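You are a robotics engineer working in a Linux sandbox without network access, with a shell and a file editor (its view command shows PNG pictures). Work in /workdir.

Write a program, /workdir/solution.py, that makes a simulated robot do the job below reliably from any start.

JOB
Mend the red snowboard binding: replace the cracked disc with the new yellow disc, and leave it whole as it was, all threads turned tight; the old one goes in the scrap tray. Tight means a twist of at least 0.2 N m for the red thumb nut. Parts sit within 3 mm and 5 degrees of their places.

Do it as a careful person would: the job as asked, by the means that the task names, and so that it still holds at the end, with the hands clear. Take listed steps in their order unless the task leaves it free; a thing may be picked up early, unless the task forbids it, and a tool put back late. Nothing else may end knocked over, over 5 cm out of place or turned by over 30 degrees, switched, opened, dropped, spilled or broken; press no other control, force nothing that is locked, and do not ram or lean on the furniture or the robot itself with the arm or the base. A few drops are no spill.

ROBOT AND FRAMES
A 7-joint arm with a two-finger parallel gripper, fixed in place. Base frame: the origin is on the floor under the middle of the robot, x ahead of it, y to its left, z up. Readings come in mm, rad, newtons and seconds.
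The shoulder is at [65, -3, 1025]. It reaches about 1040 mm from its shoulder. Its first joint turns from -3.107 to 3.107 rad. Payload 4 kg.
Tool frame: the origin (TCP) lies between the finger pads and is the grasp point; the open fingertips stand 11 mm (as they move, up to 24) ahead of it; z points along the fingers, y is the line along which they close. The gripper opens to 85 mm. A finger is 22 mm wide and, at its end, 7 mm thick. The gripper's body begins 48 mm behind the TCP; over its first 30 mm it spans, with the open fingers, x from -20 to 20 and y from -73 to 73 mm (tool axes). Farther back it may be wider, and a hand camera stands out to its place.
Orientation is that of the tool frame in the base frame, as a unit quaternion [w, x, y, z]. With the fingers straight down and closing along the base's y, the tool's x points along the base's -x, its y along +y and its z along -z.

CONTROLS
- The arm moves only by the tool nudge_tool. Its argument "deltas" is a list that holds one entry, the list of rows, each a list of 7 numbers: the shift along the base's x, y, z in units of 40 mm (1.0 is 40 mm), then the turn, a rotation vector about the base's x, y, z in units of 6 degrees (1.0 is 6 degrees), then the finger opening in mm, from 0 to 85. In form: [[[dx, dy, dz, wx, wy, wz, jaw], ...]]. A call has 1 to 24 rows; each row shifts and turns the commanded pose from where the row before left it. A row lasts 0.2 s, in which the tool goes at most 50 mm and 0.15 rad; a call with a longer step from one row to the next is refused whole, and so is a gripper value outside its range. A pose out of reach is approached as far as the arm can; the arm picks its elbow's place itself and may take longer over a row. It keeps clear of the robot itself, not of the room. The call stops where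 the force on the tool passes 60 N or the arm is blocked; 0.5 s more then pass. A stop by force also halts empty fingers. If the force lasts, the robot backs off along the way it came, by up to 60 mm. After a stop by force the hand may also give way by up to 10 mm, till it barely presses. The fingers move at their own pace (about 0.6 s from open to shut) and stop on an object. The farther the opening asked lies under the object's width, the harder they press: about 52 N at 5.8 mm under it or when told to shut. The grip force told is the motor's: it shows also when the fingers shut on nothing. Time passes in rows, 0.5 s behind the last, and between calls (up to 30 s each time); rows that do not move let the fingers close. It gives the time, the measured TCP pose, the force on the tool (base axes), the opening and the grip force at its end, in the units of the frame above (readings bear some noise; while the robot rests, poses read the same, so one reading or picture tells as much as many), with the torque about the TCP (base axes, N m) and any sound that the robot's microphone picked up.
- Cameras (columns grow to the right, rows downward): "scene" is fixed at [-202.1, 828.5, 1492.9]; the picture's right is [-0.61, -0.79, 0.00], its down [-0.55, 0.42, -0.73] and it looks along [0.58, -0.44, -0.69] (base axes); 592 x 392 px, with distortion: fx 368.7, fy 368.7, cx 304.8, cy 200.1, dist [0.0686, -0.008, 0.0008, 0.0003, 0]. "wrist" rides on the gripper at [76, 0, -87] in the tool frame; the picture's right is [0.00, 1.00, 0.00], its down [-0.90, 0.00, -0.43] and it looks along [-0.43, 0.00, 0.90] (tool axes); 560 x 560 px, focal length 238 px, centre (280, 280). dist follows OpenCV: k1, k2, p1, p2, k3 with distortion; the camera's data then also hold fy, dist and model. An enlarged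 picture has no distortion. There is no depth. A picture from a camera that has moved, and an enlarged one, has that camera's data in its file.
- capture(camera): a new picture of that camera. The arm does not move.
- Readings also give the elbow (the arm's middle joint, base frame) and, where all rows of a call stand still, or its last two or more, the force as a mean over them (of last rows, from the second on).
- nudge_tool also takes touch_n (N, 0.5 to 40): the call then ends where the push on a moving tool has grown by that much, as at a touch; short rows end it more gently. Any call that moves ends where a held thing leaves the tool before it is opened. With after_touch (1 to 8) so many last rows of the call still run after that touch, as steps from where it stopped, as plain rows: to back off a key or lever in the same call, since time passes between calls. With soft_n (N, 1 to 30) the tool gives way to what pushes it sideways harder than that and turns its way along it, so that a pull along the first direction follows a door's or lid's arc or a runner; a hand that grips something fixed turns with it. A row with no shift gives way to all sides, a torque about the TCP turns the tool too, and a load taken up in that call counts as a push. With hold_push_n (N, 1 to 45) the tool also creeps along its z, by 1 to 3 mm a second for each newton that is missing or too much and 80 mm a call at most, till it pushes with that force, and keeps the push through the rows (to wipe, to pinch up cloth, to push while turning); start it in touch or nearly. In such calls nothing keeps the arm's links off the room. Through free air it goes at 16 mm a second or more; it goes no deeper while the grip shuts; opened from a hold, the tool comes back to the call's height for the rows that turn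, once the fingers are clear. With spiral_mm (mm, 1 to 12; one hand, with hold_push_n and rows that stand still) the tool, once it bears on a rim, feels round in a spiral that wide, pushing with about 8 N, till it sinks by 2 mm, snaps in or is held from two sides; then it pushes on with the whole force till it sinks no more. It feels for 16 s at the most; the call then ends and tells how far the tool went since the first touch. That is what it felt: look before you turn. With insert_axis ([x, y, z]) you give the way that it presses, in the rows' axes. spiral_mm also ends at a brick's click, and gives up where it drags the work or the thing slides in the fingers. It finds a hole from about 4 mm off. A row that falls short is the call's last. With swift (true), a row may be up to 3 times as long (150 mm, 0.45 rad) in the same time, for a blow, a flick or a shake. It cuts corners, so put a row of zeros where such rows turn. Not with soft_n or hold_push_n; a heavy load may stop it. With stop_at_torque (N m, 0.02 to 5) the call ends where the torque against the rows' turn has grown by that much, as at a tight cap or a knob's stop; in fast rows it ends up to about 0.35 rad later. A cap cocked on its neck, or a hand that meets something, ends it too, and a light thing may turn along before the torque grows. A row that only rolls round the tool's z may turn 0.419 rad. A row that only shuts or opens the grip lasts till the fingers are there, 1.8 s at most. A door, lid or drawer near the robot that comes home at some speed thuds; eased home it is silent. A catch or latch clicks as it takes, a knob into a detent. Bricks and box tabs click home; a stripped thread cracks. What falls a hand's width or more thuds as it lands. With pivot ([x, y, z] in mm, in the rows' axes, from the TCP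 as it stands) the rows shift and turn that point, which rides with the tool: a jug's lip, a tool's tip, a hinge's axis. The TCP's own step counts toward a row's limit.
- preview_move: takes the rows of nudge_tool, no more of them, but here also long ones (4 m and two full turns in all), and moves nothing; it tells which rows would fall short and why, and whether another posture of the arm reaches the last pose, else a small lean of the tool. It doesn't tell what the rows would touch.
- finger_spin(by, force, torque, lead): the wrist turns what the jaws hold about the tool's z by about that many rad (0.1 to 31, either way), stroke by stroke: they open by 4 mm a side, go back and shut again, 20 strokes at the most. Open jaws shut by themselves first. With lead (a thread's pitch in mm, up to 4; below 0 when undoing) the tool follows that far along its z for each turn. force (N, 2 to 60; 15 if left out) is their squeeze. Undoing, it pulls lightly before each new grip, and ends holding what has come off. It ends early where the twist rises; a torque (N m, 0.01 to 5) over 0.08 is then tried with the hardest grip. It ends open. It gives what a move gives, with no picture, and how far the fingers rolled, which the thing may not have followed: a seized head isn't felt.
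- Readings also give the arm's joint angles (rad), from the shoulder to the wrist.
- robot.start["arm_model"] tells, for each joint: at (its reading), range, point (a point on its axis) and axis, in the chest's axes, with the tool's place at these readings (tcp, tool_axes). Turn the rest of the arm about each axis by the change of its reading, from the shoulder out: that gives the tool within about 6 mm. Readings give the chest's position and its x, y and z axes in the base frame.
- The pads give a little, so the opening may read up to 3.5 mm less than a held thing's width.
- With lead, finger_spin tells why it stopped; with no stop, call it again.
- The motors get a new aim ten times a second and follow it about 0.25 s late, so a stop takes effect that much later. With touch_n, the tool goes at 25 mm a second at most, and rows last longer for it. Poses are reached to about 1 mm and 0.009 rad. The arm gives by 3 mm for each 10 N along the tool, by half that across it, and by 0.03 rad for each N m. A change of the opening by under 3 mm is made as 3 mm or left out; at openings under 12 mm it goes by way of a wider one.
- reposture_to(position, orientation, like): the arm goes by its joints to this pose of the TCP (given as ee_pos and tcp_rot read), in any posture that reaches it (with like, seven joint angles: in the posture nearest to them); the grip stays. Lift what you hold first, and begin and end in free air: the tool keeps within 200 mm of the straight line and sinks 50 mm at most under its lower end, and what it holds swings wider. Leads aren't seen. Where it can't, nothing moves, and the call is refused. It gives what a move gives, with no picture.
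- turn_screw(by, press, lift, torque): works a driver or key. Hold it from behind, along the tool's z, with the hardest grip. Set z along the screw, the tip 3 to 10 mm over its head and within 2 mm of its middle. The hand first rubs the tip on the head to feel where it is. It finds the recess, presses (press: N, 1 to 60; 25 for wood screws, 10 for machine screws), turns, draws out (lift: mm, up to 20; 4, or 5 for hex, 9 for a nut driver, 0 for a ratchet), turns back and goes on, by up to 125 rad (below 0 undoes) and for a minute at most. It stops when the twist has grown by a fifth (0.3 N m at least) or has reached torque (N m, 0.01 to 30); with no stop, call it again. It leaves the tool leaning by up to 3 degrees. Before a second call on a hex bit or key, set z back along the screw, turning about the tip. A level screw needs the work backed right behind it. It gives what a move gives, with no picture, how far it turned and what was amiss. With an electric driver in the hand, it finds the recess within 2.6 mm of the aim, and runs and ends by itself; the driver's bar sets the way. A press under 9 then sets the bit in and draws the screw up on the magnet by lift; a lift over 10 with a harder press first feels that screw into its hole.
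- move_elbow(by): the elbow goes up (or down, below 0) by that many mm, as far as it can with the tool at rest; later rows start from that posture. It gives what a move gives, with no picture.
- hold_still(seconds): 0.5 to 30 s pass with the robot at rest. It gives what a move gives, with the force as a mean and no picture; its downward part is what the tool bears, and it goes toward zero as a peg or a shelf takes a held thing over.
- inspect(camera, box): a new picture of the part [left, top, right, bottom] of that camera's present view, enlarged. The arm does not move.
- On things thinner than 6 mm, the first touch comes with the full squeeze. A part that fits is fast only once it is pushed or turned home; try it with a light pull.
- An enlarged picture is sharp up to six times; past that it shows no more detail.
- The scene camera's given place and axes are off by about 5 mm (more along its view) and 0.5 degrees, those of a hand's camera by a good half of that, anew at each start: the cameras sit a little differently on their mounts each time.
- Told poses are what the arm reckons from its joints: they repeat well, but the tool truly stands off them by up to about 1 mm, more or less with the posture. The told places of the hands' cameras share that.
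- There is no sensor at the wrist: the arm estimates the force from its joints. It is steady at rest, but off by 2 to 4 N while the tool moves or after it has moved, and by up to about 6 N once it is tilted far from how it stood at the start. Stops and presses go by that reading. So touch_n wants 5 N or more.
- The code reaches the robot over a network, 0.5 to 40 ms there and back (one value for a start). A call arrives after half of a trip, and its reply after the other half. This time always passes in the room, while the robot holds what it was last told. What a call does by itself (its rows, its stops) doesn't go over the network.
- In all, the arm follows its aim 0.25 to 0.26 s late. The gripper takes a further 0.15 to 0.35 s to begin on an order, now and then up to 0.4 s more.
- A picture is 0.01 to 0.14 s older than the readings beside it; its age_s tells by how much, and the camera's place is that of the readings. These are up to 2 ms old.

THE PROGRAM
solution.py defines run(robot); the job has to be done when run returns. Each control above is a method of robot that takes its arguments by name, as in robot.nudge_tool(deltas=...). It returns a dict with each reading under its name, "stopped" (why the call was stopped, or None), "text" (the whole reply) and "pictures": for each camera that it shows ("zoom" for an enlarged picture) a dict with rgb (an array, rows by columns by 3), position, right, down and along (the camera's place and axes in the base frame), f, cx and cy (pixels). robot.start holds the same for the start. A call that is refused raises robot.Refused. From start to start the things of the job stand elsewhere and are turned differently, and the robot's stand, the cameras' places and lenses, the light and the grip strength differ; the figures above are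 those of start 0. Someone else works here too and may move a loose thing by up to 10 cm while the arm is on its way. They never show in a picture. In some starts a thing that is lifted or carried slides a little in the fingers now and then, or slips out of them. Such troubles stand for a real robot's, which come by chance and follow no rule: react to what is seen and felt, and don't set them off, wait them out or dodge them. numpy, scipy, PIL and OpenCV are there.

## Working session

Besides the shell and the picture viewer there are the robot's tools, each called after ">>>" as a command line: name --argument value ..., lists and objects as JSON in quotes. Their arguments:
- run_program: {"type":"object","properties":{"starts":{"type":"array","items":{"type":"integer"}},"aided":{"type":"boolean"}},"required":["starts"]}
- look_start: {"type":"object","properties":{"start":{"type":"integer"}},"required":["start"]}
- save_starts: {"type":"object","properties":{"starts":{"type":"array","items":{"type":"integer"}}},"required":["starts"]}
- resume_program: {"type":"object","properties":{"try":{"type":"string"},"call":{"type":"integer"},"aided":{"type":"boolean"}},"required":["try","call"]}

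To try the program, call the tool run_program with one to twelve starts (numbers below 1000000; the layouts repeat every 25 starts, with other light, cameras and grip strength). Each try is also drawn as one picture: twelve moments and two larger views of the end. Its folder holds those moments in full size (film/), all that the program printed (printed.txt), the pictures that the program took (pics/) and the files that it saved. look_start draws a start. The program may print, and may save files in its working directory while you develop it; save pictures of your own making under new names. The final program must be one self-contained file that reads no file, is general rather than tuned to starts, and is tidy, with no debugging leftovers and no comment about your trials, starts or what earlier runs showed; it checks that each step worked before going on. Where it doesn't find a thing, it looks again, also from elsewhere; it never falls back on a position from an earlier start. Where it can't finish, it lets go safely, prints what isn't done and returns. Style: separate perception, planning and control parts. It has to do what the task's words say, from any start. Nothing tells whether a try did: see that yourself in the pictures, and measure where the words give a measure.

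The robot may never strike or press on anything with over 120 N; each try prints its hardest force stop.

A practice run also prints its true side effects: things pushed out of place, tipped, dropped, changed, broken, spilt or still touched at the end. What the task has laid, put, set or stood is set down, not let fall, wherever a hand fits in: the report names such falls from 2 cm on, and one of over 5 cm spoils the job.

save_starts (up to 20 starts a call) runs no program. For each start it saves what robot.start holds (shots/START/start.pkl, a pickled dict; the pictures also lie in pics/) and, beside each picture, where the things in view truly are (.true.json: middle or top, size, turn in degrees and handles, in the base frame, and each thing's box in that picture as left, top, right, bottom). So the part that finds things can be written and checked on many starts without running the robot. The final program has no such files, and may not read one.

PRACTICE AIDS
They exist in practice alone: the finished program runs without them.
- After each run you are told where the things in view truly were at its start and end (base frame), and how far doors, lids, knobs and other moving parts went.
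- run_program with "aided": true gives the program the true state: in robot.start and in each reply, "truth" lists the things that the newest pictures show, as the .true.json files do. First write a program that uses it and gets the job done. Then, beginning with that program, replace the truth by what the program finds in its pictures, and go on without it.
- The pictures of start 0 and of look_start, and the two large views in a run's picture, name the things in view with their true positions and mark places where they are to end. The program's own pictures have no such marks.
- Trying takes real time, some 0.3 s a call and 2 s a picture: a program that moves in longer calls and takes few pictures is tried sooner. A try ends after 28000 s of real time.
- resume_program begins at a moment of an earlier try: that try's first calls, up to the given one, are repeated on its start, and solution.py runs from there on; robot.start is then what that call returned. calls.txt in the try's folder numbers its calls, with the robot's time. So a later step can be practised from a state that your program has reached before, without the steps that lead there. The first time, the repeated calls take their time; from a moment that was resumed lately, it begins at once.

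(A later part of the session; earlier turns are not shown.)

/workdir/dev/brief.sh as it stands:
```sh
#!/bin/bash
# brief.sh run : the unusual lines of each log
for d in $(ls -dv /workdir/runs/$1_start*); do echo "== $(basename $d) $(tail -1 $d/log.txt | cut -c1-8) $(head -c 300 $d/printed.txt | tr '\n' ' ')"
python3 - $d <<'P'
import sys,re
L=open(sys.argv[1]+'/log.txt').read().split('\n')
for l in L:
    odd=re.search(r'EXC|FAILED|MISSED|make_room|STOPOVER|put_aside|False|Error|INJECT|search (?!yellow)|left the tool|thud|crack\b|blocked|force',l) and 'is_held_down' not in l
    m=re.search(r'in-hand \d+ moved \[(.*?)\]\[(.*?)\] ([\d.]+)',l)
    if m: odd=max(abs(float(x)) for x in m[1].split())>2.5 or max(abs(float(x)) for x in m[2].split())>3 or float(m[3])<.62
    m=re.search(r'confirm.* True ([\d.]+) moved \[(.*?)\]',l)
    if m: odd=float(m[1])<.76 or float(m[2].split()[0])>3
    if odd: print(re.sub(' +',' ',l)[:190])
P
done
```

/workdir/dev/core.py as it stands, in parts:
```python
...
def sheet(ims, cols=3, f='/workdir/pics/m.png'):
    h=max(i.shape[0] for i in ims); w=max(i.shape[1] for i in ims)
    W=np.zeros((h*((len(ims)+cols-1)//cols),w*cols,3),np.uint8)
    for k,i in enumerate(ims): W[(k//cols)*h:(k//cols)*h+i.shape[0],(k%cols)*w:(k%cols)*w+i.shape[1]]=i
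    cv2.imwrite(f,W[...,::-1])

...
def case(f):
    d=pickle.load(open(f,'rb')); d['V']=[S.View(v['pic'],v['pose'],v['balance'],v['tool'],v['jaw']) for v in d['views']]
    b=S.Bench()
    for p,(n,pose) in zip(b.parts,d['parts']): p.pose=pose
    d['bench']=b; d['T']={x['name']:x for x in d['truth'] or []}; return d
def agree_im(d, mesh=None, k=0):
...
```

>>> run_program --starts '[54,37,0,3,9,1,5,77,79,81,83,86]' --aided true

```text
start 54: the program ran to its end; ended at 1085 s after 733 calls; force stops 0; side effects: none; picture: runs/023_start54/film.png
truly, at the start (base frame, mm): red baseplate middle [487.0, 318.0, 788.0], turned -45.0 degrees; yellow disc middle [387.0, 669.0, 748.0], turned -69.0 degrees; red-striped footbed middle [487.0, 318.0, 792.0], turned -45.0 degrees; red highback middle [532.0, 363.0, 849.0], turned -45.0 degrees; red strap middle [460.0, 290.0, 829.0], turned -45.0 degrees; cracked disc middle [484.0, 315.0, 781.0], turned -45.0 degrees; bind scrap top [148.0, 545.0, 744.0], turned -45.0 degrees
truly, at the end (base frame, mm): red baseplate middle [487.0, 317.0, 788.0], turned -45.0 degrees; yellow disc middle [484.0, 314.0, 781.0], turned -45.0 degrees; red-striped footbed middle [487.0, 318.0, 792.0], turned -45.0 degrees; red highback middle [532.0, 363.0, 849.0], turned -45.0 degrees; red strap middle [460.0, 290.0, 829.0], turned -45.0 degrees; cracked disc middle [148.0, 546.0, 752.0], turned -15.0 degrees; bind scrap top [148.0, 545.0, 744.0], turned -45.0 degrees; blue strap middle [686.0, 64.0, 829.0], turned -45.0 degrees; blue highback middle [759.0, 137.0, 849.0], turned -45.0 degrees; blue-striped footbed middle [714.0, 92.0, 792.0], turned -45.0 degrees; blue baseplate middle [713.0, 91.0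, 788.0], turned -45.0 degrees; green disc middle [711.0, 89.0, 781.0], turned -45.0 degrees; leaflet middle [731.0, 600.0, 873.0], turned -43.0 degrees
The binding is mended and the cracked disc lies in the scrap tray.
real 3307 cpu 52

start 37: the program ran to its end; ended at 1006 s after 598 calls; force stops 0; side effects: none; picture: runs/023_start37/film.png
truly, at the start (base frame, mm): red baseplate middle [416.0, 459.0, 788.0], turned -45.0 degrees; yellow disc middle [202.0, 873.0, 748.0], turned -110.0 degrees; red-striped footbed middle [417.0, 459.0, 792.0], turned -45.0 degrees; red highback middle [462.0, 504.0, 849.0], turned -45.0 degrees; red strap middle [389.0, 431.0, 829.0], turned -45.0 degrees; cracked disc middle [414.0, 456.0, 781.0], turned -45.0 degrees; bind scrap top [78.0, 686.0, 744.0], turned -45.0 degrees; blue strap middle [615.0, 205.0, 829.0], turned -45.0 degrees; blue-striped footbed middle [643.0, 233.0, 792.0], turned -45.0 degrees; green disc middle [640.0, 230.0, 781.0], turned -45.0 degrees; blue baseplate middle [643.0, 233.0, 788.0], turned -45.0 degrees; blue highback middle [688.0, 278.0, 849.0], turned -45.0 degrees
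truly, at the end (base frame, mm): red baseplate middle [416.0, 459.0, 788.0], turned -45.0 degrees; yellow disc middle [413.0, 456.0, 781.0], turned -45.0 degrees; red-striped footbed middle [417.0, 459.0, 792.0], turned -45.0 degrees; red highback middle [462.0, 504.0, 849.0], turned -45.0 degrees; red strap middle [389.0, 431.0, 829.0], turned -45.0 degrees; cracked disc middle [77.0, 687.0, 752.0], turned -15.0 degrees; bind scrap top [78.0, 686.0, 744.0], turned -45.0 degrees; blue strap middle [615.0, 205.0, 829.0], turned -45.0 degrees; blue highback middle [688.0, 278.0, 849.0], turned -45.0 degrees; blue-striped footbed middle [643.0, 233.0, 792.0], turned -45.0 degrees; blue baseplate middle [643.0, 233.0, 788.0], turned -45.0 degrees; green disc middle [640.0, 230.0, 781.0], turned -45.0 degrees; leaflet middle [525.0, 754.0, 873.0], turned -55.0 degrees
The binding is mended and the cracked disc lies in the scrap tray.
real 3110 cpu 38

start 0: the program ran to its end; ended at 1125 s after 617 calls; force stops 0; side effects: none; picture: runs/023_start0/film.png
truly, at the start (base frame, mm): red baseplate middle [452.0, 353.0, 788.0], turned -45.0 degrees; yellow disc middle [465.0, 607.0, 748.0], turned -120.0 degrees; red-striped footbed middle [452.0, 353.0, 792.0], turned -45.0 degrees; red highback middle [497.0, 398.0, 849.0], turned -45.0 degrees; red strap middle [424.0, 325.0, 829.0], turned -45.0 degrees; cracked disc middle [449.0, 350.0, 781.0], turned -45.0 degrees; bind scrap top [113.0, 580.0, 744.0], turned -45.0 degrees; scrap tray middle [113.0, 580.0, 752.0], turned -45.0 degrees
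truly, at the end (base frame, mm): red baseplate middle [452.0, 353.0, 788.0], turned -45.0 degrees; yellow disc middle [449.0, 350.0, 781.0], turned 135.0 degrees; red-striped footbed middle [452.0, 353.0, 792.0], turned -45.0 degrees; red highback middle [497.0, 398.0, 849.0], turned -45.0 degrees; red strap middle [528.0, 457.0, 779.0], turned 135.0 degrees; cracked disc middle [112.0, 582.0, 752.0], turned -15.0 degrees; bind scrap top [113.0, 580.0, 744.0], turned -45.0 degrees; blue highback middle [723.0, 172.0, 849.0], turned -45.0 degrees; blue strap middle [651.0, 99.0, 829.0], turned -45.0 degrees; blue-striped footbed middle [678.0, 127.0, 792.0], turned -45.0 degrees; blue baseplate middle [678.0, 127.0, 788.0], turned -45.0 degrees; green disc middle [675.0, 124.0, 781.0], turned -45.0 degrees; leaflet middle [618.0, 708.0, 873.0], turned -47.0 degrees
Stopped: the strap lies where the hand cannot take it. Not done: click the strap home; check the mended binding; last look.
real 3348 cpu 143

start 3: the program ran to its end; ended at 1242 s after 699 calls; force stops 0; side effects: none; picture: runs/023_start3/film.png
truly, at the start (base frame, mm): red baseplate middle [519.0, 80.0, 788.0], turned -90.0 degrees; yellow disc middle [631.0, 568.0, 748.0], turned -154.0 degrees; red-striped footbed middle [520.0, 80.0, 792.0], turned -90.0 degrees; red highback middle [583.0, 80.0, 849.0], turned -90.0 degrees; red strap middle [480.0, 80.0, 829.0], turned -90.0 degrees; cracked disc middle [515.0, 80.0, 781.0], turned -90.0 degrees; bind scrap top [440.0, 480.0, 744.0], turned -90.0 degrees; blue strap middle [480.0, -240.0, 829.0], turned -90.0 degrees; blue highback middle [583.0, -240.0, 849.0], turned -90.0 degrees; blue-striped footbed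 middle [519.0, -240.0, 792.0], turned -90.0 degrees; green disc middle [515.0, -240.0, 781.0], turned -90.0 degrees; blue baseplate middle [519.0, -240.0, 788.0], turned -90.0 degrees
truly, at the end (base frame, mm): red baseplate middle [519.0, 80.0, 788.0], turned -90.0 degrees; yellow disc middle [515.0, 79.0, 781.0], turned -90.0 degrees; red-striped footbed middle [520.0, 80.0, 792.0], turned -90.0 degrees; red highback middle [583.0, 80.0, 849.0], turned -90.0 degrees; red strap middle [480.0, 80.0, 829.0], turned -90.0 degrees; cracked disc middle [439.0, 479.0, 752.0], turned -30.0 degrees; bind scrap top [440.0, 480.0, 744.0], turned -90.0 degrees; blue strap middle [480.0, -240.0, 829.0], turned -90.0 degrees; blue highback middle [583.0, -240.0, 849.0], turned -90.0 degrees; blue-striped footbed middle [519.0, -240.0, 792.0], turned -90.0 degrees; blue baseplate middle [519.0, -240.0, 788.0], turned -90.0 degrees; green disc middle [515.0, -240.0, 781.0], turned -90.0 degrees
The binding is mended and the cracked disc lies in the scrap tray.
real 3632 cpu 96

start 9: the program ran to its end; ended at 974 s after 677 calls; force stops 0; side effects: none; picture: runs/023_start9/film.png
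truly, at the start (base frame, mm): red baseplate middle [346.0, 388.0, 788.0], turned -45.0 degrees; yellow disc middle [250.0, 755.0, 748.0], turned 26.0 degrees; red-striped footbed middle [346.0, 389.0, 792.0], turned -45.0 degrees; red highback middle [391.0, 434.0, 849.0], turned -45.0 degrees; red strap middle [318.0, 361.0, 829.0], turned -45.0 degrees; cracked disc middle [343.0, 385.0, 781.0], turned -45.0 degrees; bind scrap top [7.0, 615.0, 744.0], turned -45.0 degrees; scrap tray middle [7.0, 615.0, 752.0], turned -45.0 degrees
truly, at the end (base frame, mm): red baseplate middle [346.0, 388.0, 788.0], turned -45.0 degrees; yellow disc middle [342.0, 386.0, 781.0], turned -45.0 degrees; red-striped footbed middle [346.0, 388.0, 792.0], turned -45.0 degrees; red highback middle [391.0, 433.0, 849.0], turned -45.0 degrees; red strap middle [318.0, 361.0, 829.0], turned -45.0 degrees; cracked disc middle [6.0, 616.0, 752.0], turned 15.0 degrees; bind scrap top [7.0, 615.0, 744.0], turned -45.0 degrees; blue strap middle [544.0, 134.0, 829.0], turned -45.0 degrees; blue highback middle [617.0, 207.0, 849.0], turned -45.0 degrees; blue-striped footbed middle [572.0, 162.0, 792.0], turned -45.0 degrees; blue baseplate middle [572.0, 162.0, 788.0], turned -45.0 degrees; green disc middle [569.0, 159.0, 781.0], turned -45.0 degrees
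The binding is mended and the cracked disc lies in the scrap tray.
real 3026 cpu 50

start 1: the program ran to its end; ended at 1231 s after 805 calls; force stops 0; side effects: none; picture: runs/023_start1/film.png
truly, at the start (base frame, mm): red baseplate middle [346.0, 388.0, 788.0], turned -45.0 degrees; yellow disc middle [298.0, 689.0, 748.0], turned -105.0 degrees; red-striped footbed middle [346.0, 389.0, 792.0], turned -45.0 degrees; red highback middle [391.0, 434.0, 849.0], turned -45.0 degrees; red strap middle [318.0, 361.0, 829.0], turned -45.0 degrees; cracked disc middle [343.0, 385.0, 781.0], turned -45.0 degrees; bind scrap top [61.0, 723.0, 744.0], turned 137.0 degrees; blue strap middle [544.0, 134.0, 829.0], turned -45.0 degrees
truly, at the end (base frame, mm): red baseplate middle [346.0, 388.0, 788.0], turned -45.0 degrees; yellow disc middle [342.0, 385.0, 781.0], turned -45.0 degrees; red-striped footbed middle [346.0, 389.0, 792.0], turned -45.0 degrees; red highback middle [391.0, 433.0, 849.0], turned -45.0 degrees; red strap middle [318.0, 361.0, 829.0], turned -45.0 degrees; cracked disc middle [62.0, 725.0, 752.0], turned -13.0 degrees; bind scrap top [60.0, 723.0, 744.0], turned 138.0 degrees; blue strap middle [544.0, 134.0, 829.0], turned -45.0 degrees; blue highback middle [617.0, 207.0, 849.0], turned -45.0 degrees; blue-striped footbed middle [572.0, 162.0, 792.0], turned -45.0 degrees; blue baseplate middle [572.0, 162.0, 788.0], turned -45.0 degrees; green disc middle [569.0, 159.0, 781.0], turned -45.0 degrees
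The binding is mended and the cracked disc lies in the scrap tray.
real 3697 cpu 136

start 5: the program ran to its end; ended at 1370 s after 884 calls; force stops 0; side effects: none; picture: runs/023_start5/film.png
truly, at the start (base frame, mm): red baseplate middle [381.0, 494.0, 788.0], turned -45.0 degrees; yellow disc middle [213.0, 836.0, 748.0], turned 109.0 degrees; red-striped footbed middle [381.0, 495.0, 792.0], turned -45.0 degrees; red highback middle [426.0, 540.0, 849.0], turned -45.0 degrees; red strap middle [353.0, 467.0, 829.0], turned -45.0 degrees; cracked disc middle [378.0, 492.0, 781.0], turned -45.0 degrees; bind scrap top [42.0, 721.0, 744.0], turned -45.0 degrees; blue strap middle [580.0, 241.0, 829.0], turned -45.0 degrees; blue-striped footbed middle [608.0, 268.0, 792.0], turned -45.0 degrees; blue highback middle [653.0, 313.0, 849.0], turned -45.0 degrees; green disc middle [605.0, 265.0, 781.0], turned -45.0 degrees; blue baseplate middle [607.0, 268.0, 788.0], turned -45.0 degrees
truly, at the end (base frame, mm): red baseplate middle [381.0, 495.0, 788.0], turned -45.0 degrees; yellow disc middle [378.0, 492.0, 781.0], turned 136.0 degrees; red-striped footbed middle [381.0, 495.0, 792.0], turned -45.0 degrees; red highback middle [427.0, 540.0, 849.0], turned -45.0 degrees; red strap middle [353.0, 467.0, 829.0], turned -45.0 degrees; cracked disc middle [24.0, 724.0, 752.0], turned 15.0 degrees; bind scrap top [43.0, 721.0, 744.0], turned -45.0 degrees; blue strap middle [580.0, 241.0, 829.0], turned -45.0 degrees; blue highback middle [653.0, 313.0, 849.0], turned -45.0 degrees; blue-striped footbed middle [608.0, 268.0, 792.0], turned -45.0 degrees; blue baseplate middle [607.0, 268.0, 788.0], turned -45.0 degrees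; green disc middle [605.0, 265.0, 781.0], turned -45.0 degrees
The binding is mended and the cracked disc lies in the scrap tray.
real 4080 cpu 241

start 77: the program ran to its end; ended at 932 s after 592 calls; force stops 0; side effects: none; picture: runs/023_start77/film.png
truly, at the start (base frame, mm): red baseplate middle [346.0, 388.0, 788.0], turned -45.0 degrees; yellow disc middle [268.0, 772.0, 748.0], turned 26.0 degrees; red-striped footbed middle [346.0, 389.0, 792.0], turned -45.0 degrees; red highback middle [391.0, 434.0, 849.0], turned -45.0 degrees; red strap middle [318.0, 361.0, 829.0], turned -45.0 degrees; cracked disc middle [343.0, 385.0, 781.0], turned -45.0 degrees; bind scrap top [66.0, 624.0, 744.0], turned -82.0 degrees; blue strap middle [544.0, 134.0, 829.0], turned -45.0 degrees; blue highback middle [617.0, 207.0, 849.0], turned -45.0 degrees; blue-striped footbed middle [572.0, 162.0, 792.0], turned -45.0 degrees; green disc middle [569.0, 159.0, 781.0], turned -45.0 degrees; blue baseplate middle [572.0, 162.0, 788.0], turned -45.0 degrees
truly, at the end (base frame, mm): red baseplate middle [346.0, 388.0, 788.0], turned -45.0 degrees; yellow disc middle [342.0, 385.0, 781.0], turned -45.0 degrees; red-striped footbed middle [346.0, 389.0, 792.0], turned -45.0 degrees; red highback middle [391.0, 434.0, 849.0], turned -45.0 degrees; red strap middle [318.0, 361.0, 829.0], turned -45.0 degrees; cracked disc middle [65.0, 625.0, 752.0], turned 9.0 degrees; bind scrap top [66.0, 624.0, 744.0], turned -82.0 degrees; blue strap middle [544.0, 134.0, 829.0], turned -45.0 degrees; blue highback middle [617.0, 207.0, 849.0], turned -45.0 degrees; blue-striped footbed middle [572.0, 162.0, 792.0], turned -45.0 degrees; blue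 baseplate middle [572.0, 162.0, 788.0], turned -45.0 degrees; green disc middle [569.0, 159.0, 781.0], turned -45.0 degrees; leaflet middle [558.0, 623.0, 873.0], turned -36.0 degrees
The binding is mended and the cracked disc lies in the scrap tray.
real 2880 cpu 38

start 79: the program ran to its end; ended at 900 s after 535 calls; force stops 0; side effects: bind red back on the floor; picture: runs/023_start79/film.png
truly, at the start (base frame, mm): red baseplate middle [487.0, 318.0, 788.0], turned -45.0 degrees; yellow disc middle [387.0, 669.0, 748.0], turned -69.0 degrees; red-striped footbed middle [487.0, 318.0, 792.0], turned -45.0 degrees; red highback middle [532.0, 363.0, 849.0], turned -45.0 degrees; red strap middle [460.0, 290.0, 829.0], turned -45.0 degrees; cracked disc middle [484.0, 315.0, 781.0], turned -45.0 degrees; bind scrap top [148.0, 545.0, 744.0], turned -45.0 degrees; scrap tray middle [148.0, 545.0, 752.0], turned -45.0 degrees
truly, at the end (base frame, mm): red baseplate middle [487.0, 318.0, 788.0], turned -45.0 degrees; yellow disc middle [484.0, 315.0, 781.0], turned -45.0 degrees; red thumb nut middle [601.0, 205.0, 784.0], turned 74.0 degrees; red thumb nut middle [381.0, 238.0, 752.0], turned -165.0 degrees; red-striped footbed middle [392.0, 415.0, 786.0], turned -45.0 degrees; red highback middle [714.0, -86.0, 28.0], turned -121.0 degrees; red strap middle [648.0, 250.0, 811.0], turned -45.0 degrees; cracked disc middle [150.0, 545.0, 752.0], turned -16.0 degrees; bind scrap top [148.0, 545.0, 744.0], turned -45.0 degrees; blue strap middle [686.0, 64.0, 829.0], turned -45.0 degrees; blue-striped footbed middle [714.0, 92.0, 792.0], turned -45.0 degrees; green disc middle [711.0, 89.0, 781.0], turned -45.0 degrees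; blue baseplate middle [713.0, 91.0, 788.0], turned -45.0 degrees; blue highback middle [759.0, 137.0, 849.0], turned -45.0 degrees
Stopped: the thumb nut lies where the hand cannot take it. Not done: tighten a thumb nut; tighten a thumb nut; see how the baseplate lies; click the footbed home; click the highback home; click the strap home; check the mended binding; last look.
real 2740 cpu 248

start 81: the program ran to its end; ended at 1027 s after 617 calls; force stops 0; side effects: none; picture: runs/023_start81/film.png
truly, at the start (base frame, mm): red baseplate middle [487.0, 459.0, 788.0], turned -45.0 degrees; yellow disc middle [380.0, 792.0, 748.0], turned -98.0 degrees; red-striped footbed middle [487.0, 459.0, 792.0], turned -45.0 degrees; red highback middle [532.0, 504.0, 849.0], turned -45.0 degrees; red strap middle [460.0, 431.0, 829.0], turned -45.0 degrees; cracked disc middle [484.0, 456.0, 781.0], turned -45.0 degrees; bind scrap top [204.0, 701.0, 744.0], turned 140.0 degrees; blue strap middle [686.0, 205.0, 829.0], turned -45.0 degrees; blue-striped footbed middle [714.0, 233.0, 792.0], turned -45.0 degrees; green disc middle [711.0, 230.0, 781.0], turned -45.0 degrees; blue baseplate middle [713.0, 233.0, 788.0], turned -45.0 degrees
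truly, at the end (base frame, mm): red baseplate middle [487.0, 459.0, 788.0], turned -45.0 degrees; yellow disc middle [484.0, 455.0, 781.0], turned -45.0 degrees; red-striped footbed middle [488.0, 459.0, 792.0], turned -45.0 degrees; red highback middle [533.0, 504.0, 849.0], turned -45.0 degrees; red strap middle [460.0, 431.0, 829.0], turned -45.0 degrees; cracked disc middle [205.0, 702.0, 752.0], turned -9.0 degrees; bind scrap top [204.0, 701.0, 744.0], turned 140.0 degrees; blue strap middle [686.0, 205.0, 829.0], turned -45.0 degrees; blue highback middle [759.0, 278.0, 849.0], turned -45.0 degrees; blue-striped footbed middle [714.0, 233.0, 792.0], turned -45.0 degrees; blue baseplate middle [713.0, 233.0, 788.0], turned -45.0 degrees; green disc middle [711.0, 230.0, 781.0], turned -45.0 degrees
The binding is mended and the cracked disc lies in the scrap tray.
real 3171 cpu 77

start 83: the program ran to its end; ended at 156 s after 62 calls; force stops 0; side effects: none; picture: runs/023_start83/film.png
truly, at the start (base frame, mm): red baseplate middle [452.0, 424.0, 788.0], turned -45.0 degrees; yellow disc middle [265.0, 786.0, 748.0], turned 152.0 degrees; red-striped footbed middle [452.0, 424.0, 792.0], turned -45.0 degrees; red highback middle [497.0, 469.0, 849.0], turned -45.0 degrees; red strap middle [424.0, 396.0, 829.0], turned -45.0 degrees; cracked disc middle [449.0, 421.0, 781.0], turned -45.0 degrees; bind scrap top [113.0, 651.0, 744.0], turned -45.0 degrees; scrap tray middle [113.0, 651.0, 752.0], turned -45.0 degrees
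truly, at the end (base frame, mm): red baseplate middle [452.0, 424.0, 788.0], turned -45.0 degrees; yellow disc middle [265.0, 786.0, 748.0], turned 152.0 degrees; red-striped footbed middle [452.0, 424.0, 792.0], turned -45.0 degrees; red highback middle [497.0, 469.0, 849.0], turned -45.0 degrees; red strap middle [424.0, 396.0, 829.0], turned -45.0 degrees; cracked disc middle [449.0, 421.0, 781.0], turned -45.0 degrees; bind scrap top [113.0, 651.0, 744.0], turned -45.0 degrees; blue strap middle [651.0, 170.0, 829.0], turned -45.0 degrees; blue highback middle [723.0, 243.0, 849.0], turned -45.0 degrees; blue-striped footbed middle [678.0, 198.0, 792.0], turned -45.0 degrees; blue baseplate middle [678.0, 197.0, 788.0], turned -45.0 degrees; green disc middle [675.0, 195.0, 781.0], turned -45.0 degrees
Stopped: the yellow disc is nowhere to be found. Not done: find the yellow disc; take off the strap; take off the highback; take off the footbed; note how the baseplate lies; take off a thumb nut; take off a thumb nut; put the cracked disc in the scrap tray; keep the baseplate in its place; fit the yellow disc; keep the baseplate straight; tighten a thumb nut; tighten a thumb nut; see how the baseplate lies; click the footbed home; click the highback home; click the strap home; check the mended binding; last look.
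real 454 cpu 103

start 86: the program ran to its end; ended at 950 s after 600 calls; force stops 0; side effects: none; picture: runs/023_start86/film.png
truly, at the start (base frame, mm): red baseplate middle [452.0, 494.0, 788.0], turned -45.0 degrees; yellow disc middle [259.0, 832.0, 748.0], turned 171.0 degrees; red-striped footbed middle [452.0, 495.0, 792.0], turned -45.0 degrees; red highback middle [497.0, 540.0, 849.0], turned -45.0 degrees; red strap middle [424.0, 467.0, 829.0], turned -45.0 degrees; cracked disc middle [449.0, 492.0, 781.0], turned -45.0 degrees; bind scrap top [113.0, 721.0, 744.0], turned -45.0 degrees
truly, at the end (base frame, mm): red baseplate middle [452.0, 495.0, 788.0], turned -45.0 degrees; yellow disc middle [449.0, 492.0, 781.0], turned 135.0 degrees; red-striped footbed middle [452.0, 495.0, 792.0], turned -45.0 degrees; red highback middle [497.0, 540.0, 849.0], turned -45.0 degrees; red strap middle [424.0, 467.0, 829.0], turned -45.0 degrees; cracked disc middle [115.0, 721.0, 752.0], turned -14.0 degrees; bind scrap top [113.0, 721.0, 744.0], turned -45.0 degrees; blue strap middle [650.0, 241.0, 829.0], turned -45.0 degrees; blue highback middle [723.0, 314.0, 849.0], turned -45.0 degrees; blue-striped footbed middle [678.0, 268.0, 792.0], turned -45.0 degrees; blue baseplate middle [678.0, 268.0, 788.0], turned -45.0 degrees; green disc middle [675.0, 265.0, 781.0], turned -45.0 degrees; leaflet middle [670.0, 795.0, 873.0], turned -59.0 degrees
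The binding is mended and the cracked disc lies in the scrap tray.
real 2919 cpu 38
```

```bash
cd /workdir; cp -r src bak/src_023; dev/brief.sh 023 | cut -c1-175
```

```text
== 023_start0 [1116] E Stopped: the strap lies where the hand cannot take it. Not done: click the strap home; check the mended binding; last look. real 3348 cpu 143 
[263] ! stopped in row 7: the held thing left the tool
[263] EXC in travel Slipped() p=[ 19.8 -27.8 68.1] l=[-0. 0.] f=122 F=[-1. 1. -0.] w=0.0
[265] search thumb nut
[562] confirm thumb nut 048 False 0.0 moved [0. 0.] [ -0.4 -120.7 0.5][ 0. -0.1 0.9] TRUTH-err [ 0.8 64.8 0.4] dyaw 1.3 tilt 0.1/0
[562] search thumb nut
[621] take False cost 3 p=[ 113. -151.7 126. ] l=[-7. 10.] f=36 F=[-1. -1. 1.] w=85.3 goal [25. 0. 17.][ 0. 0. 30.]
[621] STOPOVER thumb nut [ 75. -182.8 0.2][0. 0. 1.3] -> None 32s
[621] make_room thumb nut
[1116] STOPOVER strap [ 96.9 20.2 -49.9][ -0. 0.5 179.9] -> None 6s
[1116] make_room strap
[1116] EXC in bring Trouble('the strap lies where the hand cannot take it') p=[ 83.9 -57.7 150.3] l=[24. -4.] f=63 F=[-1. -1. -0.] w=29.9
== 023_start1 [1229] c The binding is mended and the cracked disc lies in the scrap tray. real 3697 cpu 136 
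[441] INJECT belief tray
[465] confirm scrap tray 030 False 0.0 moved [12.9 1.3] [109.5 465.5 -32.4][ -0.1 -0.3 118.3] TRUTH-err [69.6 40.6 7.1] dyaw 25.0 tilt 0.3/None
[467] put_aside
[478] ! stopped in row 1: the arm was blocked
[479] in-hand 033 moved [-1.2 1.1 0.1][3.1 3.1 0.4] 0.92
[487] confirm cracked disc 034 False 0.38 moved [0.6 3.6] [113.6 336.3 -9.4][ 1.2 -0.1 26.5] TRUTH-err [-0.3 -0.3 11.3] dyaw 0.0 tilt 1.3/23
[490] confirm cracked disc 035 False 0.39 moved [0.8 4. ] [113.7 336.1 -9.6][ 1.3 -0.6 26. ] TRUTH-err [-0.3 -0.3 11.3] dyaw 0.0 tilt 1.3/23
[490] search cracked disc
[499] set_down FAILED p=[111. 272.9 104.9] l=[40. -1.] f=90 F=[-0. 2. -1.] w=85.2
[530] confirm scrap tray 039 False 0.45 moved [4.8 6.7] [332.1 320.3 -32. ][0. 0. 6.5] TRUTH-err [ 297.7 -116.3 7.5] dyaw 11.1 tilt 0.0/None
[547] STOPOVER cracked disc [113.6 335.6 -7.1][-143.4 -66.4 -3.4] -> ('[-77.7 344.6 -5.6][ -91.8 -130.3 12.5]', '[ 0. 0. -9.8][ 0. 0. 20.]', 5) 3s
[572] MISSED cracked disc 76 30.0
[572] search cracked disc
[604] take False cost 5 p=[ 70.8 268.7 92.3] l=[ 44. -26.] f=60 F=[-1. 1. -1.] w=85.2 goal [-77.7 344.6 -5.6][ -91.8 -130.3 12.5]
[604] STOPOVER cracked disc [114.5 336.7 -6.1][ -68.4 -147.1 -24.2] -> ('[-85. 347.9 14.2][ 99.5 -26.7 118.6]', '[ 3.2 0. -13.3][ 68.9 0. -166.3]', 62) 2s
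[657] MISSED cracked disc 76 0.0
[657] search cracked disc
[678] take False cost 62 p=[118.9 281.2 92.2] l=[ 43. -26.] f=59 F=[-1. 1. -1.] w=85.2 goal [-85. 347.9 14.2][ 99.5 -26.7 118.6]
[711] INJECT push baseplate
[1140] confirm highback 086 True 0.91 moved [17.2 4.3] [-169.7 -154.8 -35.1][ 0.2 0. -3.9] TRUTH-err [ 0.5 0.9 -1.1] dyaw 0.1 tilt 0.2/0
[1140] take False cost 7 p=[ -68. -214.1 117.1] l=[23. -5.] f=62 F=[ 0. -1. -0.] w=29.7 goal [-0.4 -0. 0.2][-0.1 0.1 -0.2]
== 023_start3 [1239] c The binding is mended and the cracked disc lies in the scrap tray. real 3632 cpu 96 
[88] in-hand 011 moved [ 0.3 -0. 13.9][0.3 0. 0.2] 0.96
[451] ! stopped in row 10: the held thing left the tool
[451] EXC in lift Slipped() p=[-0.5 0.2 56.2] l=[-0. -0.] f=-0 F=[-1. 1. -2.] w=0.0
[454] search cracked disc
[488] ! stopped in row 9: the held thing left the tool
[488] EXC in lift Slipped() p=[-0.9 0.3 57.2] l=[ 0. -0.] f=-0 F=[-1. 2. -0.] w=0.0
[490] search cracked disc
[618] INJECT drop thumb nut p=[ 18.9 -27.8 67.6] l=[-1. -1.] f=131 F=[-0. -1. 1.] w=39.3
[618] EXC in start_thread Slipped() p=[ 18.9 -27.8 67.6] l=[-1. -1.] f=131 F=[-0. -1. 1.] w=39.3
[620] search thumb nut
[641] STOPOVER thumb nut [ 17.1 -43.3 15.3][ 0.1 0.6 131.5] -> ('[ -15. -120. 0.][ 0. 0. 150.]', '[-10. -1.8 27.9][-14.6 167.4 1.5]', 35) 15s
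[658] confirm thumb nut 052 False 0.42 moved [0.6 2.6] [ 17.1 -42.7 15.3][ 0.1 0.5 134. ] TRUTH-err [-0.1 -0.4 -0.5] dyaw 15.4 tilt 0.5/45
[658] search thumb nut
[674] take False cost 35 p=[-50.8 37.9 96.7] l=[-49. -41.] f=-51 F=[ 0. 2. -0.] w=85.2 goal [ -15. -120. 0.][ 0. 0. 150.]
[1200] in-hand 078 moved [-0.2 0. 6.4][-0.9 0.5 -0. ] 0.96
== 023_start5 [1368] c The binding is mended and the cracked disc lies in the scrap tray. real 4080 cpu 241 
[398] INJECT belief tray
[421] confirm scrap tray 030 False 0.06 moved [4.8 4. ] [-104.4 346.5 -32.1][-0.1 -0.3 54.1] TRUTH-err [-29.6 -49.7 7.5] dyaw -40.3 tilt 0.2/None
[437] put_aside
[447] ! stopped in row 1: the arm was blocked
[456] confirm cracked disc 039 False 0.33 moved [ 4.7 15.3] [-75. 352.4 -9. ][-0.6 0.3 45.4] TRUTH-err [-1.7 -2.9 8.9] dyaw -2.3 tilt 0.6/21
[459] confirm cracked disc 040 False 0.0 moved [2.6 0.5] [-75.9 350.4 -9. ][-0.3 0.4 30.7] TRUTH-err [-1. -5. 8.9] dyaw -3.3 tilt 0.6/20
[459] search cracked disc
[470] set_down FAILED p=[-81.5 362.9 120.2] l=[6. 1.] f=99 F=[-0. -1. 2.] w=85.2
[501] confirm scrap tray 044 False 0.0 moved [0. 0.] [313.7 185.3 -32. ][-0. 0. 85.2] TRUTH-err [ 391.7 -214.6 7.6] dyaw -5.2 tilt 0.0/None
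[519] STOPOVER cracked disc [-76.5 354.5 -4.8][137.2 -87.2 15.3] -> ('[ 15. 362.9 14.2][ 99.5 -26.7 118.6]', '[ 6.1 0. -12.6][ 83.1 0. -159.7]', 63) 2s
[541] MISSED cracked disc 76 80.0
[541] search cracked disc
[554] take False cost 63 p=[-80.9 362.3 120. ] l=[6. 1.] f=99 F=[-1. 0. 2.] w=85.2 goal [ 15. 362.9 14.2][ 99.5 -26.7 118.6]
[554] STOPOVER cracked disc [-76.2 354.9 -4.9][157.4 31.9 -5.7] -> ('[ 11.3 360. 14.2][ 0. 80. 0.]', '[ -5.8 2.1 -12.6][ 9.6 54.4 -18.4]', 66) 1s
[603] MISSED cracked disc 76 30.0
[603] search cracked disc
[619] take False cost 66 p=[-79.3 364.6 120.6] l=[5. 1.] f=99 F=[-1. -2. 2.] w=85.2 goal [ 11.3 360. 14.2][ 0. 80. 0.]
[619] STOPOVER cracked disc [-74.9 355.9 -4.9][134.5 -93.2 16. ] -> ('[ 15. 362.9 14.2][ 99.5 -26.7 118.6]', '[ 6.1 0. -12.6][ 83.1 0. -159.7]', 82) 2s
[667] MISSED cracked disc 76 30.4
[667] search cracked disc
[680] take False cost 82 p=[-84.8 390.5 120.9] l=[6. 1.] f=101 F=[-1. -3. 2.] w=85.2 goal [ 15. 362.9 14.2][ 99.5 -26.7 118.6]
[702] confirm scrap tray 065 True 0.66 moved [2.3 0.2] [-90. 412. -32.][-0. 0.1 0. ] TRUTH-err [-12.7 12.8 7.7] dyaw -0.3 tilt 0.1/None
[711] confirm scrap tray 068 False 0.55 moved [0.1 0.1] [-89.9 411.9 -32. ][-0.2 0.1 0. ] TRUTH-err [-12.7 12.8 7.7] dyaw -0.3 tilt 0.1/None
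[775] INJECT push baseplate
[1135] INJECT belief footbed
[1139] confirm footbed 093 False 0.0 moved [0. 0.] [ 51.2 171.9 -4.9][-0. -0. 29.9] TRUTH-err [50.8 39.8 0.4] dyaw 29.5 tilt 0.1/0
[1139] search footbed
[1192] take False cost 6 p=[ 82.8 115.2 180.6] l=[-3. -5.] f=-33 F=[-1. -2. 1.] w=85.2 goal [0.4 0.5 0.1][-0. 0. -0.3]
[1292] INJECT belief strap
[1301] confirm strap 108 False 0.0 moved [0. 0.] [ 23.4 -137.5 -18.4][-0. 0. 20.] TRUTH-err [-79.2 9.9 -1.7] dyaw 19.6 tilt 0.1/0
[1301] search strap
[1315] take False cost 6 p=[ 94.7 -140.7 166.2] l=[ 4. -4.] f=52 F=[-1. -1. 1.] w=84.8 goal [0.4 0.5 0.1][-0. 0. -0.3]
== 023_start9 [972] co The binding is mended and the cracked disc lies in the scrap tray. real 3026 cpu 50 
[420] in-hand 031 moved [-0.1 0. 5.2][ 0.1 -0. 0.4] 0.93
[454] INJECT drop yellow disc p=[22.8 40.5 76.4] l=[ 3. -17.] f=9 F=[ 0. -3. 1.] w=43.5
[454] EXC in seat Slipped() p=[22.8 40.5 76.4] l=[ 3. -17.] f=9 F=[ 0. -3. 1.] w=43.5
[935] in-hand 071 moved [ 0.1 0. 14.2][-0. 0.3 0.5] 0.96
== 023_start37 [1004] c The binding is mended and the cracked disc lies in the scrap tray. real 3110 cpu 38 
[916] in-hand 058 moved [ 1.3 -0.3 3.4][ 1.1 1.9 -2. ] 0.92
== 023_start54 [1082] c The binding is mended and the cracked disc lies in the scrap tray. real 3307 cpu 52 
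[508] MISSED yellow disc 30 29.9
[538] take False cost 20 p=[118.7 269.4 88.2] l=[ 36. -35.] f=45 F=[-2. -1. -1.] w=85.3 goal [0. 0. 0.][ 0. 0. 180.]
[948] confirm highback 061 False 0.08 moved [10. 13.5] [-159.6 -146.8 -35. ][ 0.5 0.1 -13.5] TRUTH-err [18.4 4.8 -0.7] dyaw 2.5 tilt 0.1/0
[948] search highback
[962] take False cost 8 p=[ -65.2 -146.5 180.1] l=[ 3. -5.] f=27 F=[-0. 0. 1.] w=85.3 goal [ 0. -0. -0.1][-0.1 0. 0. ]
== 023_start77 [929] co The binding is mended and the cracked disc lies in the scrap tray. real 2880 cpu 38 
== 023_start79 [863] EX Stopped: the thumb nut lies where the hand cannot take it. Not done: tighten a thumb nut; tighten a thumb nut; see how the baseplate lies; click the fo
[446] ! stopped in row 4: the held thing left the tool
[446] EXC in travel Slipped() p=[180.2 320.2 66.1] l=[-4. -9.] f=-24 F=[ 1. -1. -2.] w=0.0
[555] start_thread FAILED
[590] start_thread FAILED
[624] start_thread FAILED
[624] put_aside
[638] ! heard: thud, thud
[647] screw_on FAILED
[647] STOPOVER thumb nut [ 0.4 -120.3 10.6][-179.9 0.2 -0.1] -> ('[-132. 20. -21.9][-173.9 -46.4 -0. ]', '[ 0. 0. -16.1][ 0. 0. 20.]', 4) 23s
[701] STOPOVER thumb nut [-131.9 19.3 -21.3][-173.5 -47.6 0.1] -> ('[-134.5 15.5 -14.6][-51.8 89.7 43.5]', '[-12. 2.1 -15.9][ 4.4 49.9 -9.4]', 53) 21s
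[744] in-hand 066 moved [-2.8 0.1 -0.4][-1.1 6.9 -0.6] 0.97
[751] in-hand 067 moved [ 3. -0.1 0.2][-0.4 -6.7 0.6] 0.9
[757] confirm thumb nut 068 True 0.81 moved [5.5 1.4] [-138.7 12.2 -16.3][-50.6 90.2 42.5] TRUTH-err [-2.5 -1.8 2.3] dyaw -1.9 tilt 100.0/90
[757] STOPOVER thumb nut [-138.7 12.2 -16.3][-50.6 90.2 42.5] -> ('[-132. 16.2 -19.7][-37.5 37.5 84.2]', '[-20.3 3.6 5.8][ 9.6 109.7 -6.7]', 24) 43s
[793] confirm thumb nut 069 False 0.44 moved [2.1 5.8] [-137. 13.7 -16.4][-54.9 87.3 46.8] TRUTH-err [-2.5 -1.8 2.3] dyaw -1.9 tilt 100.0/90
[793] search thumb nut
[807] take False cost 24 p=[-135.6 15.3 86.8] l=[-5. -3.] f=-63 F=[ 0. -1. -0.] w=84.7 goal [-132. 16.2 -19.7][-37.5 37.5 84.2]
[807] STOPOVER thumb nut [-136.9 14.4 -19. ][-46.9 80.9 46.3] -> ('[-129.4 24.4 -20. ][ 90.9 52.7 -91. ]', '[-15.7 -1.1 5. ][-71.1 66.3 -66.3]', 3) 15s
[858] in-hand 075 moved [-0.2 -0.3 11.3][0.9 1. 0.5] 0.91
[863] confirm thumb nut 076 True 0.94 moved [4.8 0.4] [-125. 22.6 -19.6][ 90.5 52.8 -90.9] TRUTH-err [-1. 0.1 -0.1] dyaw 1.6 tilt 90.0/90
[863] STOPOVER thumb nut [-125. 22.6 -19.6][ 90.5 52.8 -90.9] -> None 62s
[863] make_room thumb nut
[863] EXC in bring Trouble('the thumb nut lies where the hand cannot take it') p=[-137. 22.6 53.3] l=[-2. -6.] f=150 F=[ 1. -1. -1.] w=25.2
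== 023_start81 [1024] c The binding is mended and the cracked disc lies in the scrap tray. real 3171 cpu 77 
[179] in-hand 020 moved [-0.3 -0.1 5.8][ 0.1 3.5 -0.7] 0.94
[494] confirm yellow disc 036 True 0.95 moved [3.4 0.9] [167.7 309.5 -32.8][ 0.8 2.6 125.4] TRUTH-err [-1. 1. -1.4] dyaw -0.8 tilt 2.2/0
== 023_start83 [155] EX Stopped: the yellow disc is nowhere to be found. Not done: find the yellow disc; take off the strap; take off the highback; take off the footbed; note 
[155] EXC in search Trouble('the yellow disc is nowhere to be found') p=[ -14.4 -396.7 244.3] l=[-11. -18.] f=-33 F=[ 1. -1. -3.] w=85.1
== 023_start86 [947] co The binding is mended and the cracked disc lies in the scrap tray. real 2919 cpu 38 
[439] in-hand 031 moved [-1.3 -0.2 3.4][-0.5 1.9 -0.1] 0.93
```

```bash
cd /workdir; cut -c1-200 runs/023_start83/log.txt; ls runs/023_start83 | head -50
```

```text
[0] spots 001 [[476.0, 444.0, 838.0], [500.0, 302.0, 838.0], [6.0, 883.0, 838.0]]
[10] recognise 002 [10.  0. 68.] [ 9.1 -0.5 -4.6][ 0. -0. -0.1] 0.94 1s
[20]  move_elbow {'by': 57.155961599827236} [  71.   48.   30.   57.   -2.   83. -102.]
[22] calibrate 003 [-4.4 2.7 6. ][ 0. -0. -0.1] 0.97 post [-572.  -29.  254.] z 771.67 TRUTH-err [-0.1  0.1  0.1] dyaw -0.6 tilt 0.0/0
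[29]    ! stopped in row 13: F touch
[29] feel 20.7 p=[   0.2 -119.9   23.2] l=[0. 0.] f=-97 F=[ 1. -3.  0.] w=0.0
[30] calibrate 004 [-0.1 -0. -1.3][ 0. -0. -0.3] 0.96 post [-572.  -32.  255.] z 770.37 TRUTH-err [-0.1  0.  -1.2] dyaw -0.9 tilt 0.0/0
[30] find_tray
[36]  spots 005 [[287.0, 148.0, -10.0], [-67.0, 385.0, -10.0], [286.0, 30.0, -10.0]]
[38]  recognise 006 [-67. 385. -10.] [-81.7 401.7 -31.7][-0. -0.1 90.2] 0.98 3s
[38] tray [-81.7 401.7 -31.7][-0. -0.1 90.2] TRUTH-err [-0.5  2.8  6.5] dyaw -0.7 tilt 0.1/None
[38] search yellow disc
[41]  spots 007 [[121.0, 391.0, -10.0]]
[45]  sag 25 [ 48.  74. -39.  33.  -2.  65.  74.] p=[119.1 326.4  93.2] l=[41. -2.] f=86 F=[-1. -2. -2.] w=85.1
[52]  sag 28 [ 109.   56.   35.   89.   67.    6. -112.] p=[ 40.9 376.8  81.2] l=[  6. -50.] f=6 F=[-3. -1. -2.] w=85.1
[52]  recognise 008 [121. 391. -10.] [121.2 390.3 -35.6][ 0.1 0.1 18.2] 0.49 4s
[52]  recognise 009 [121. 391. -10.] [121. 390.2 -35.1][ -0.6  0.6 -162.2] 0.52 4s
[85]  sag 25 [ 64.  53. -42.  40.  37.  74. -13.] p=[ 49.9 367.6 245.3] l=[ 12. -17.] f=33 F=[ 0. -1. -1.] w=85.1
[86]  spots 010 [[121.0, 392.0, -10.0]]
[88]  sag 25 [ 72.  56. -40.  45.  42.  53. -17.] p=[ 44.4 505.8 232.1] l=[ 24. -26.] f=41 F=[-2. -1. -1.] w=85.1
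[89]  spots 011 [[101.0, 418.0, -10.0]]
[92]   move_elbow {'by': 64.55022515137573} [ 54.  70. -23.  35. -19.  65.  80.]
[103]  recognise 012 [101. 418. -10.] [121.5 390. -37.3][  0.   0.3 -162.3] 0.51 5s
[103]  recognise 013 [101. 418. -10.] [121.5 390. -37.4][  0.2  0.9 -162.1] 0.49 4s
[136]   move_elbow {'by': 26.19835966651482} [ 50.  47. -27.  49.  22.  67. -10.]
[138]  spots 014 [[128.0, 385.0, -10.0]]
[142]  spots 015 [[117.0, 382.0, -10.0]]
[145]  spots 016 [[126.0, 377.0, -10.0]]
[148]  spots 017 []
[151]  spots 018 []
[155]  spots 019 []
[155] EXC in search Trouble('the yellow disc is nowhere to be found') p=[ -14.4 -396.7  244.3] l=[-11. -18.] f=-33 F=[ 1. -1. -3.] w=85.1
001_spots.jpg
001_spots.pkl
002_rec.jpg
002_rec.pkl
003_cal.jpg
003_cal.pkl
004_cal.jpg
004_cal.pkl
005_spots.jpg
005_spots.pkl
006_rec.jpg
006_rec.pkl
007_spots.jpg
007_spots.pkl
008_rec.jpg
008_rec.pkl
009_rec.jpg
009_rec.pkl
010_spots.jpg
010_spots.pkl
011_spots.jpg
011_spots.pkl
012_rec.jpg
012_rec.pkl
013_rec.jpg
013_rec.pkl
014_spots.jpg
014_spots.pkl
015_spots.jpg
015_spots.pkl
016_spots.jpg
016_spots.pkl
017_spots.jpg
017_spots.pkl
018_spots.jpg
018_spots.pkl
019_spots.jpg
019_spots.pkl
calls.txt
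film
film.png
log.txt
pics
printed.txt
solution.py
```

```bash
cd /workdir/dev; python3 - <<'E'
from core import *
d=case('../runs/023_start83/008_rec.pkl'); d['bench'].new_disc.pose=d['pose']
ims=[agree_im(d,'yellow disc',k) for k in (0,1)]
ims.append(np.ascontiguousarray((255*d['V'][0].image[...,4:5].repeat(3,2)).astype(np.uint8)))
ims.append(np.ascontiguousarray((255*d['V'][1].image[...,4:5].repeat(3,2)).astype(np.uint8)))
sheet(ims,2); print(d['V'][0].balance if hasattr(d['V'][0],'balance') else d['views'][0]['balance'])
E
```

```text
[0.94 0.99 1.08]
```

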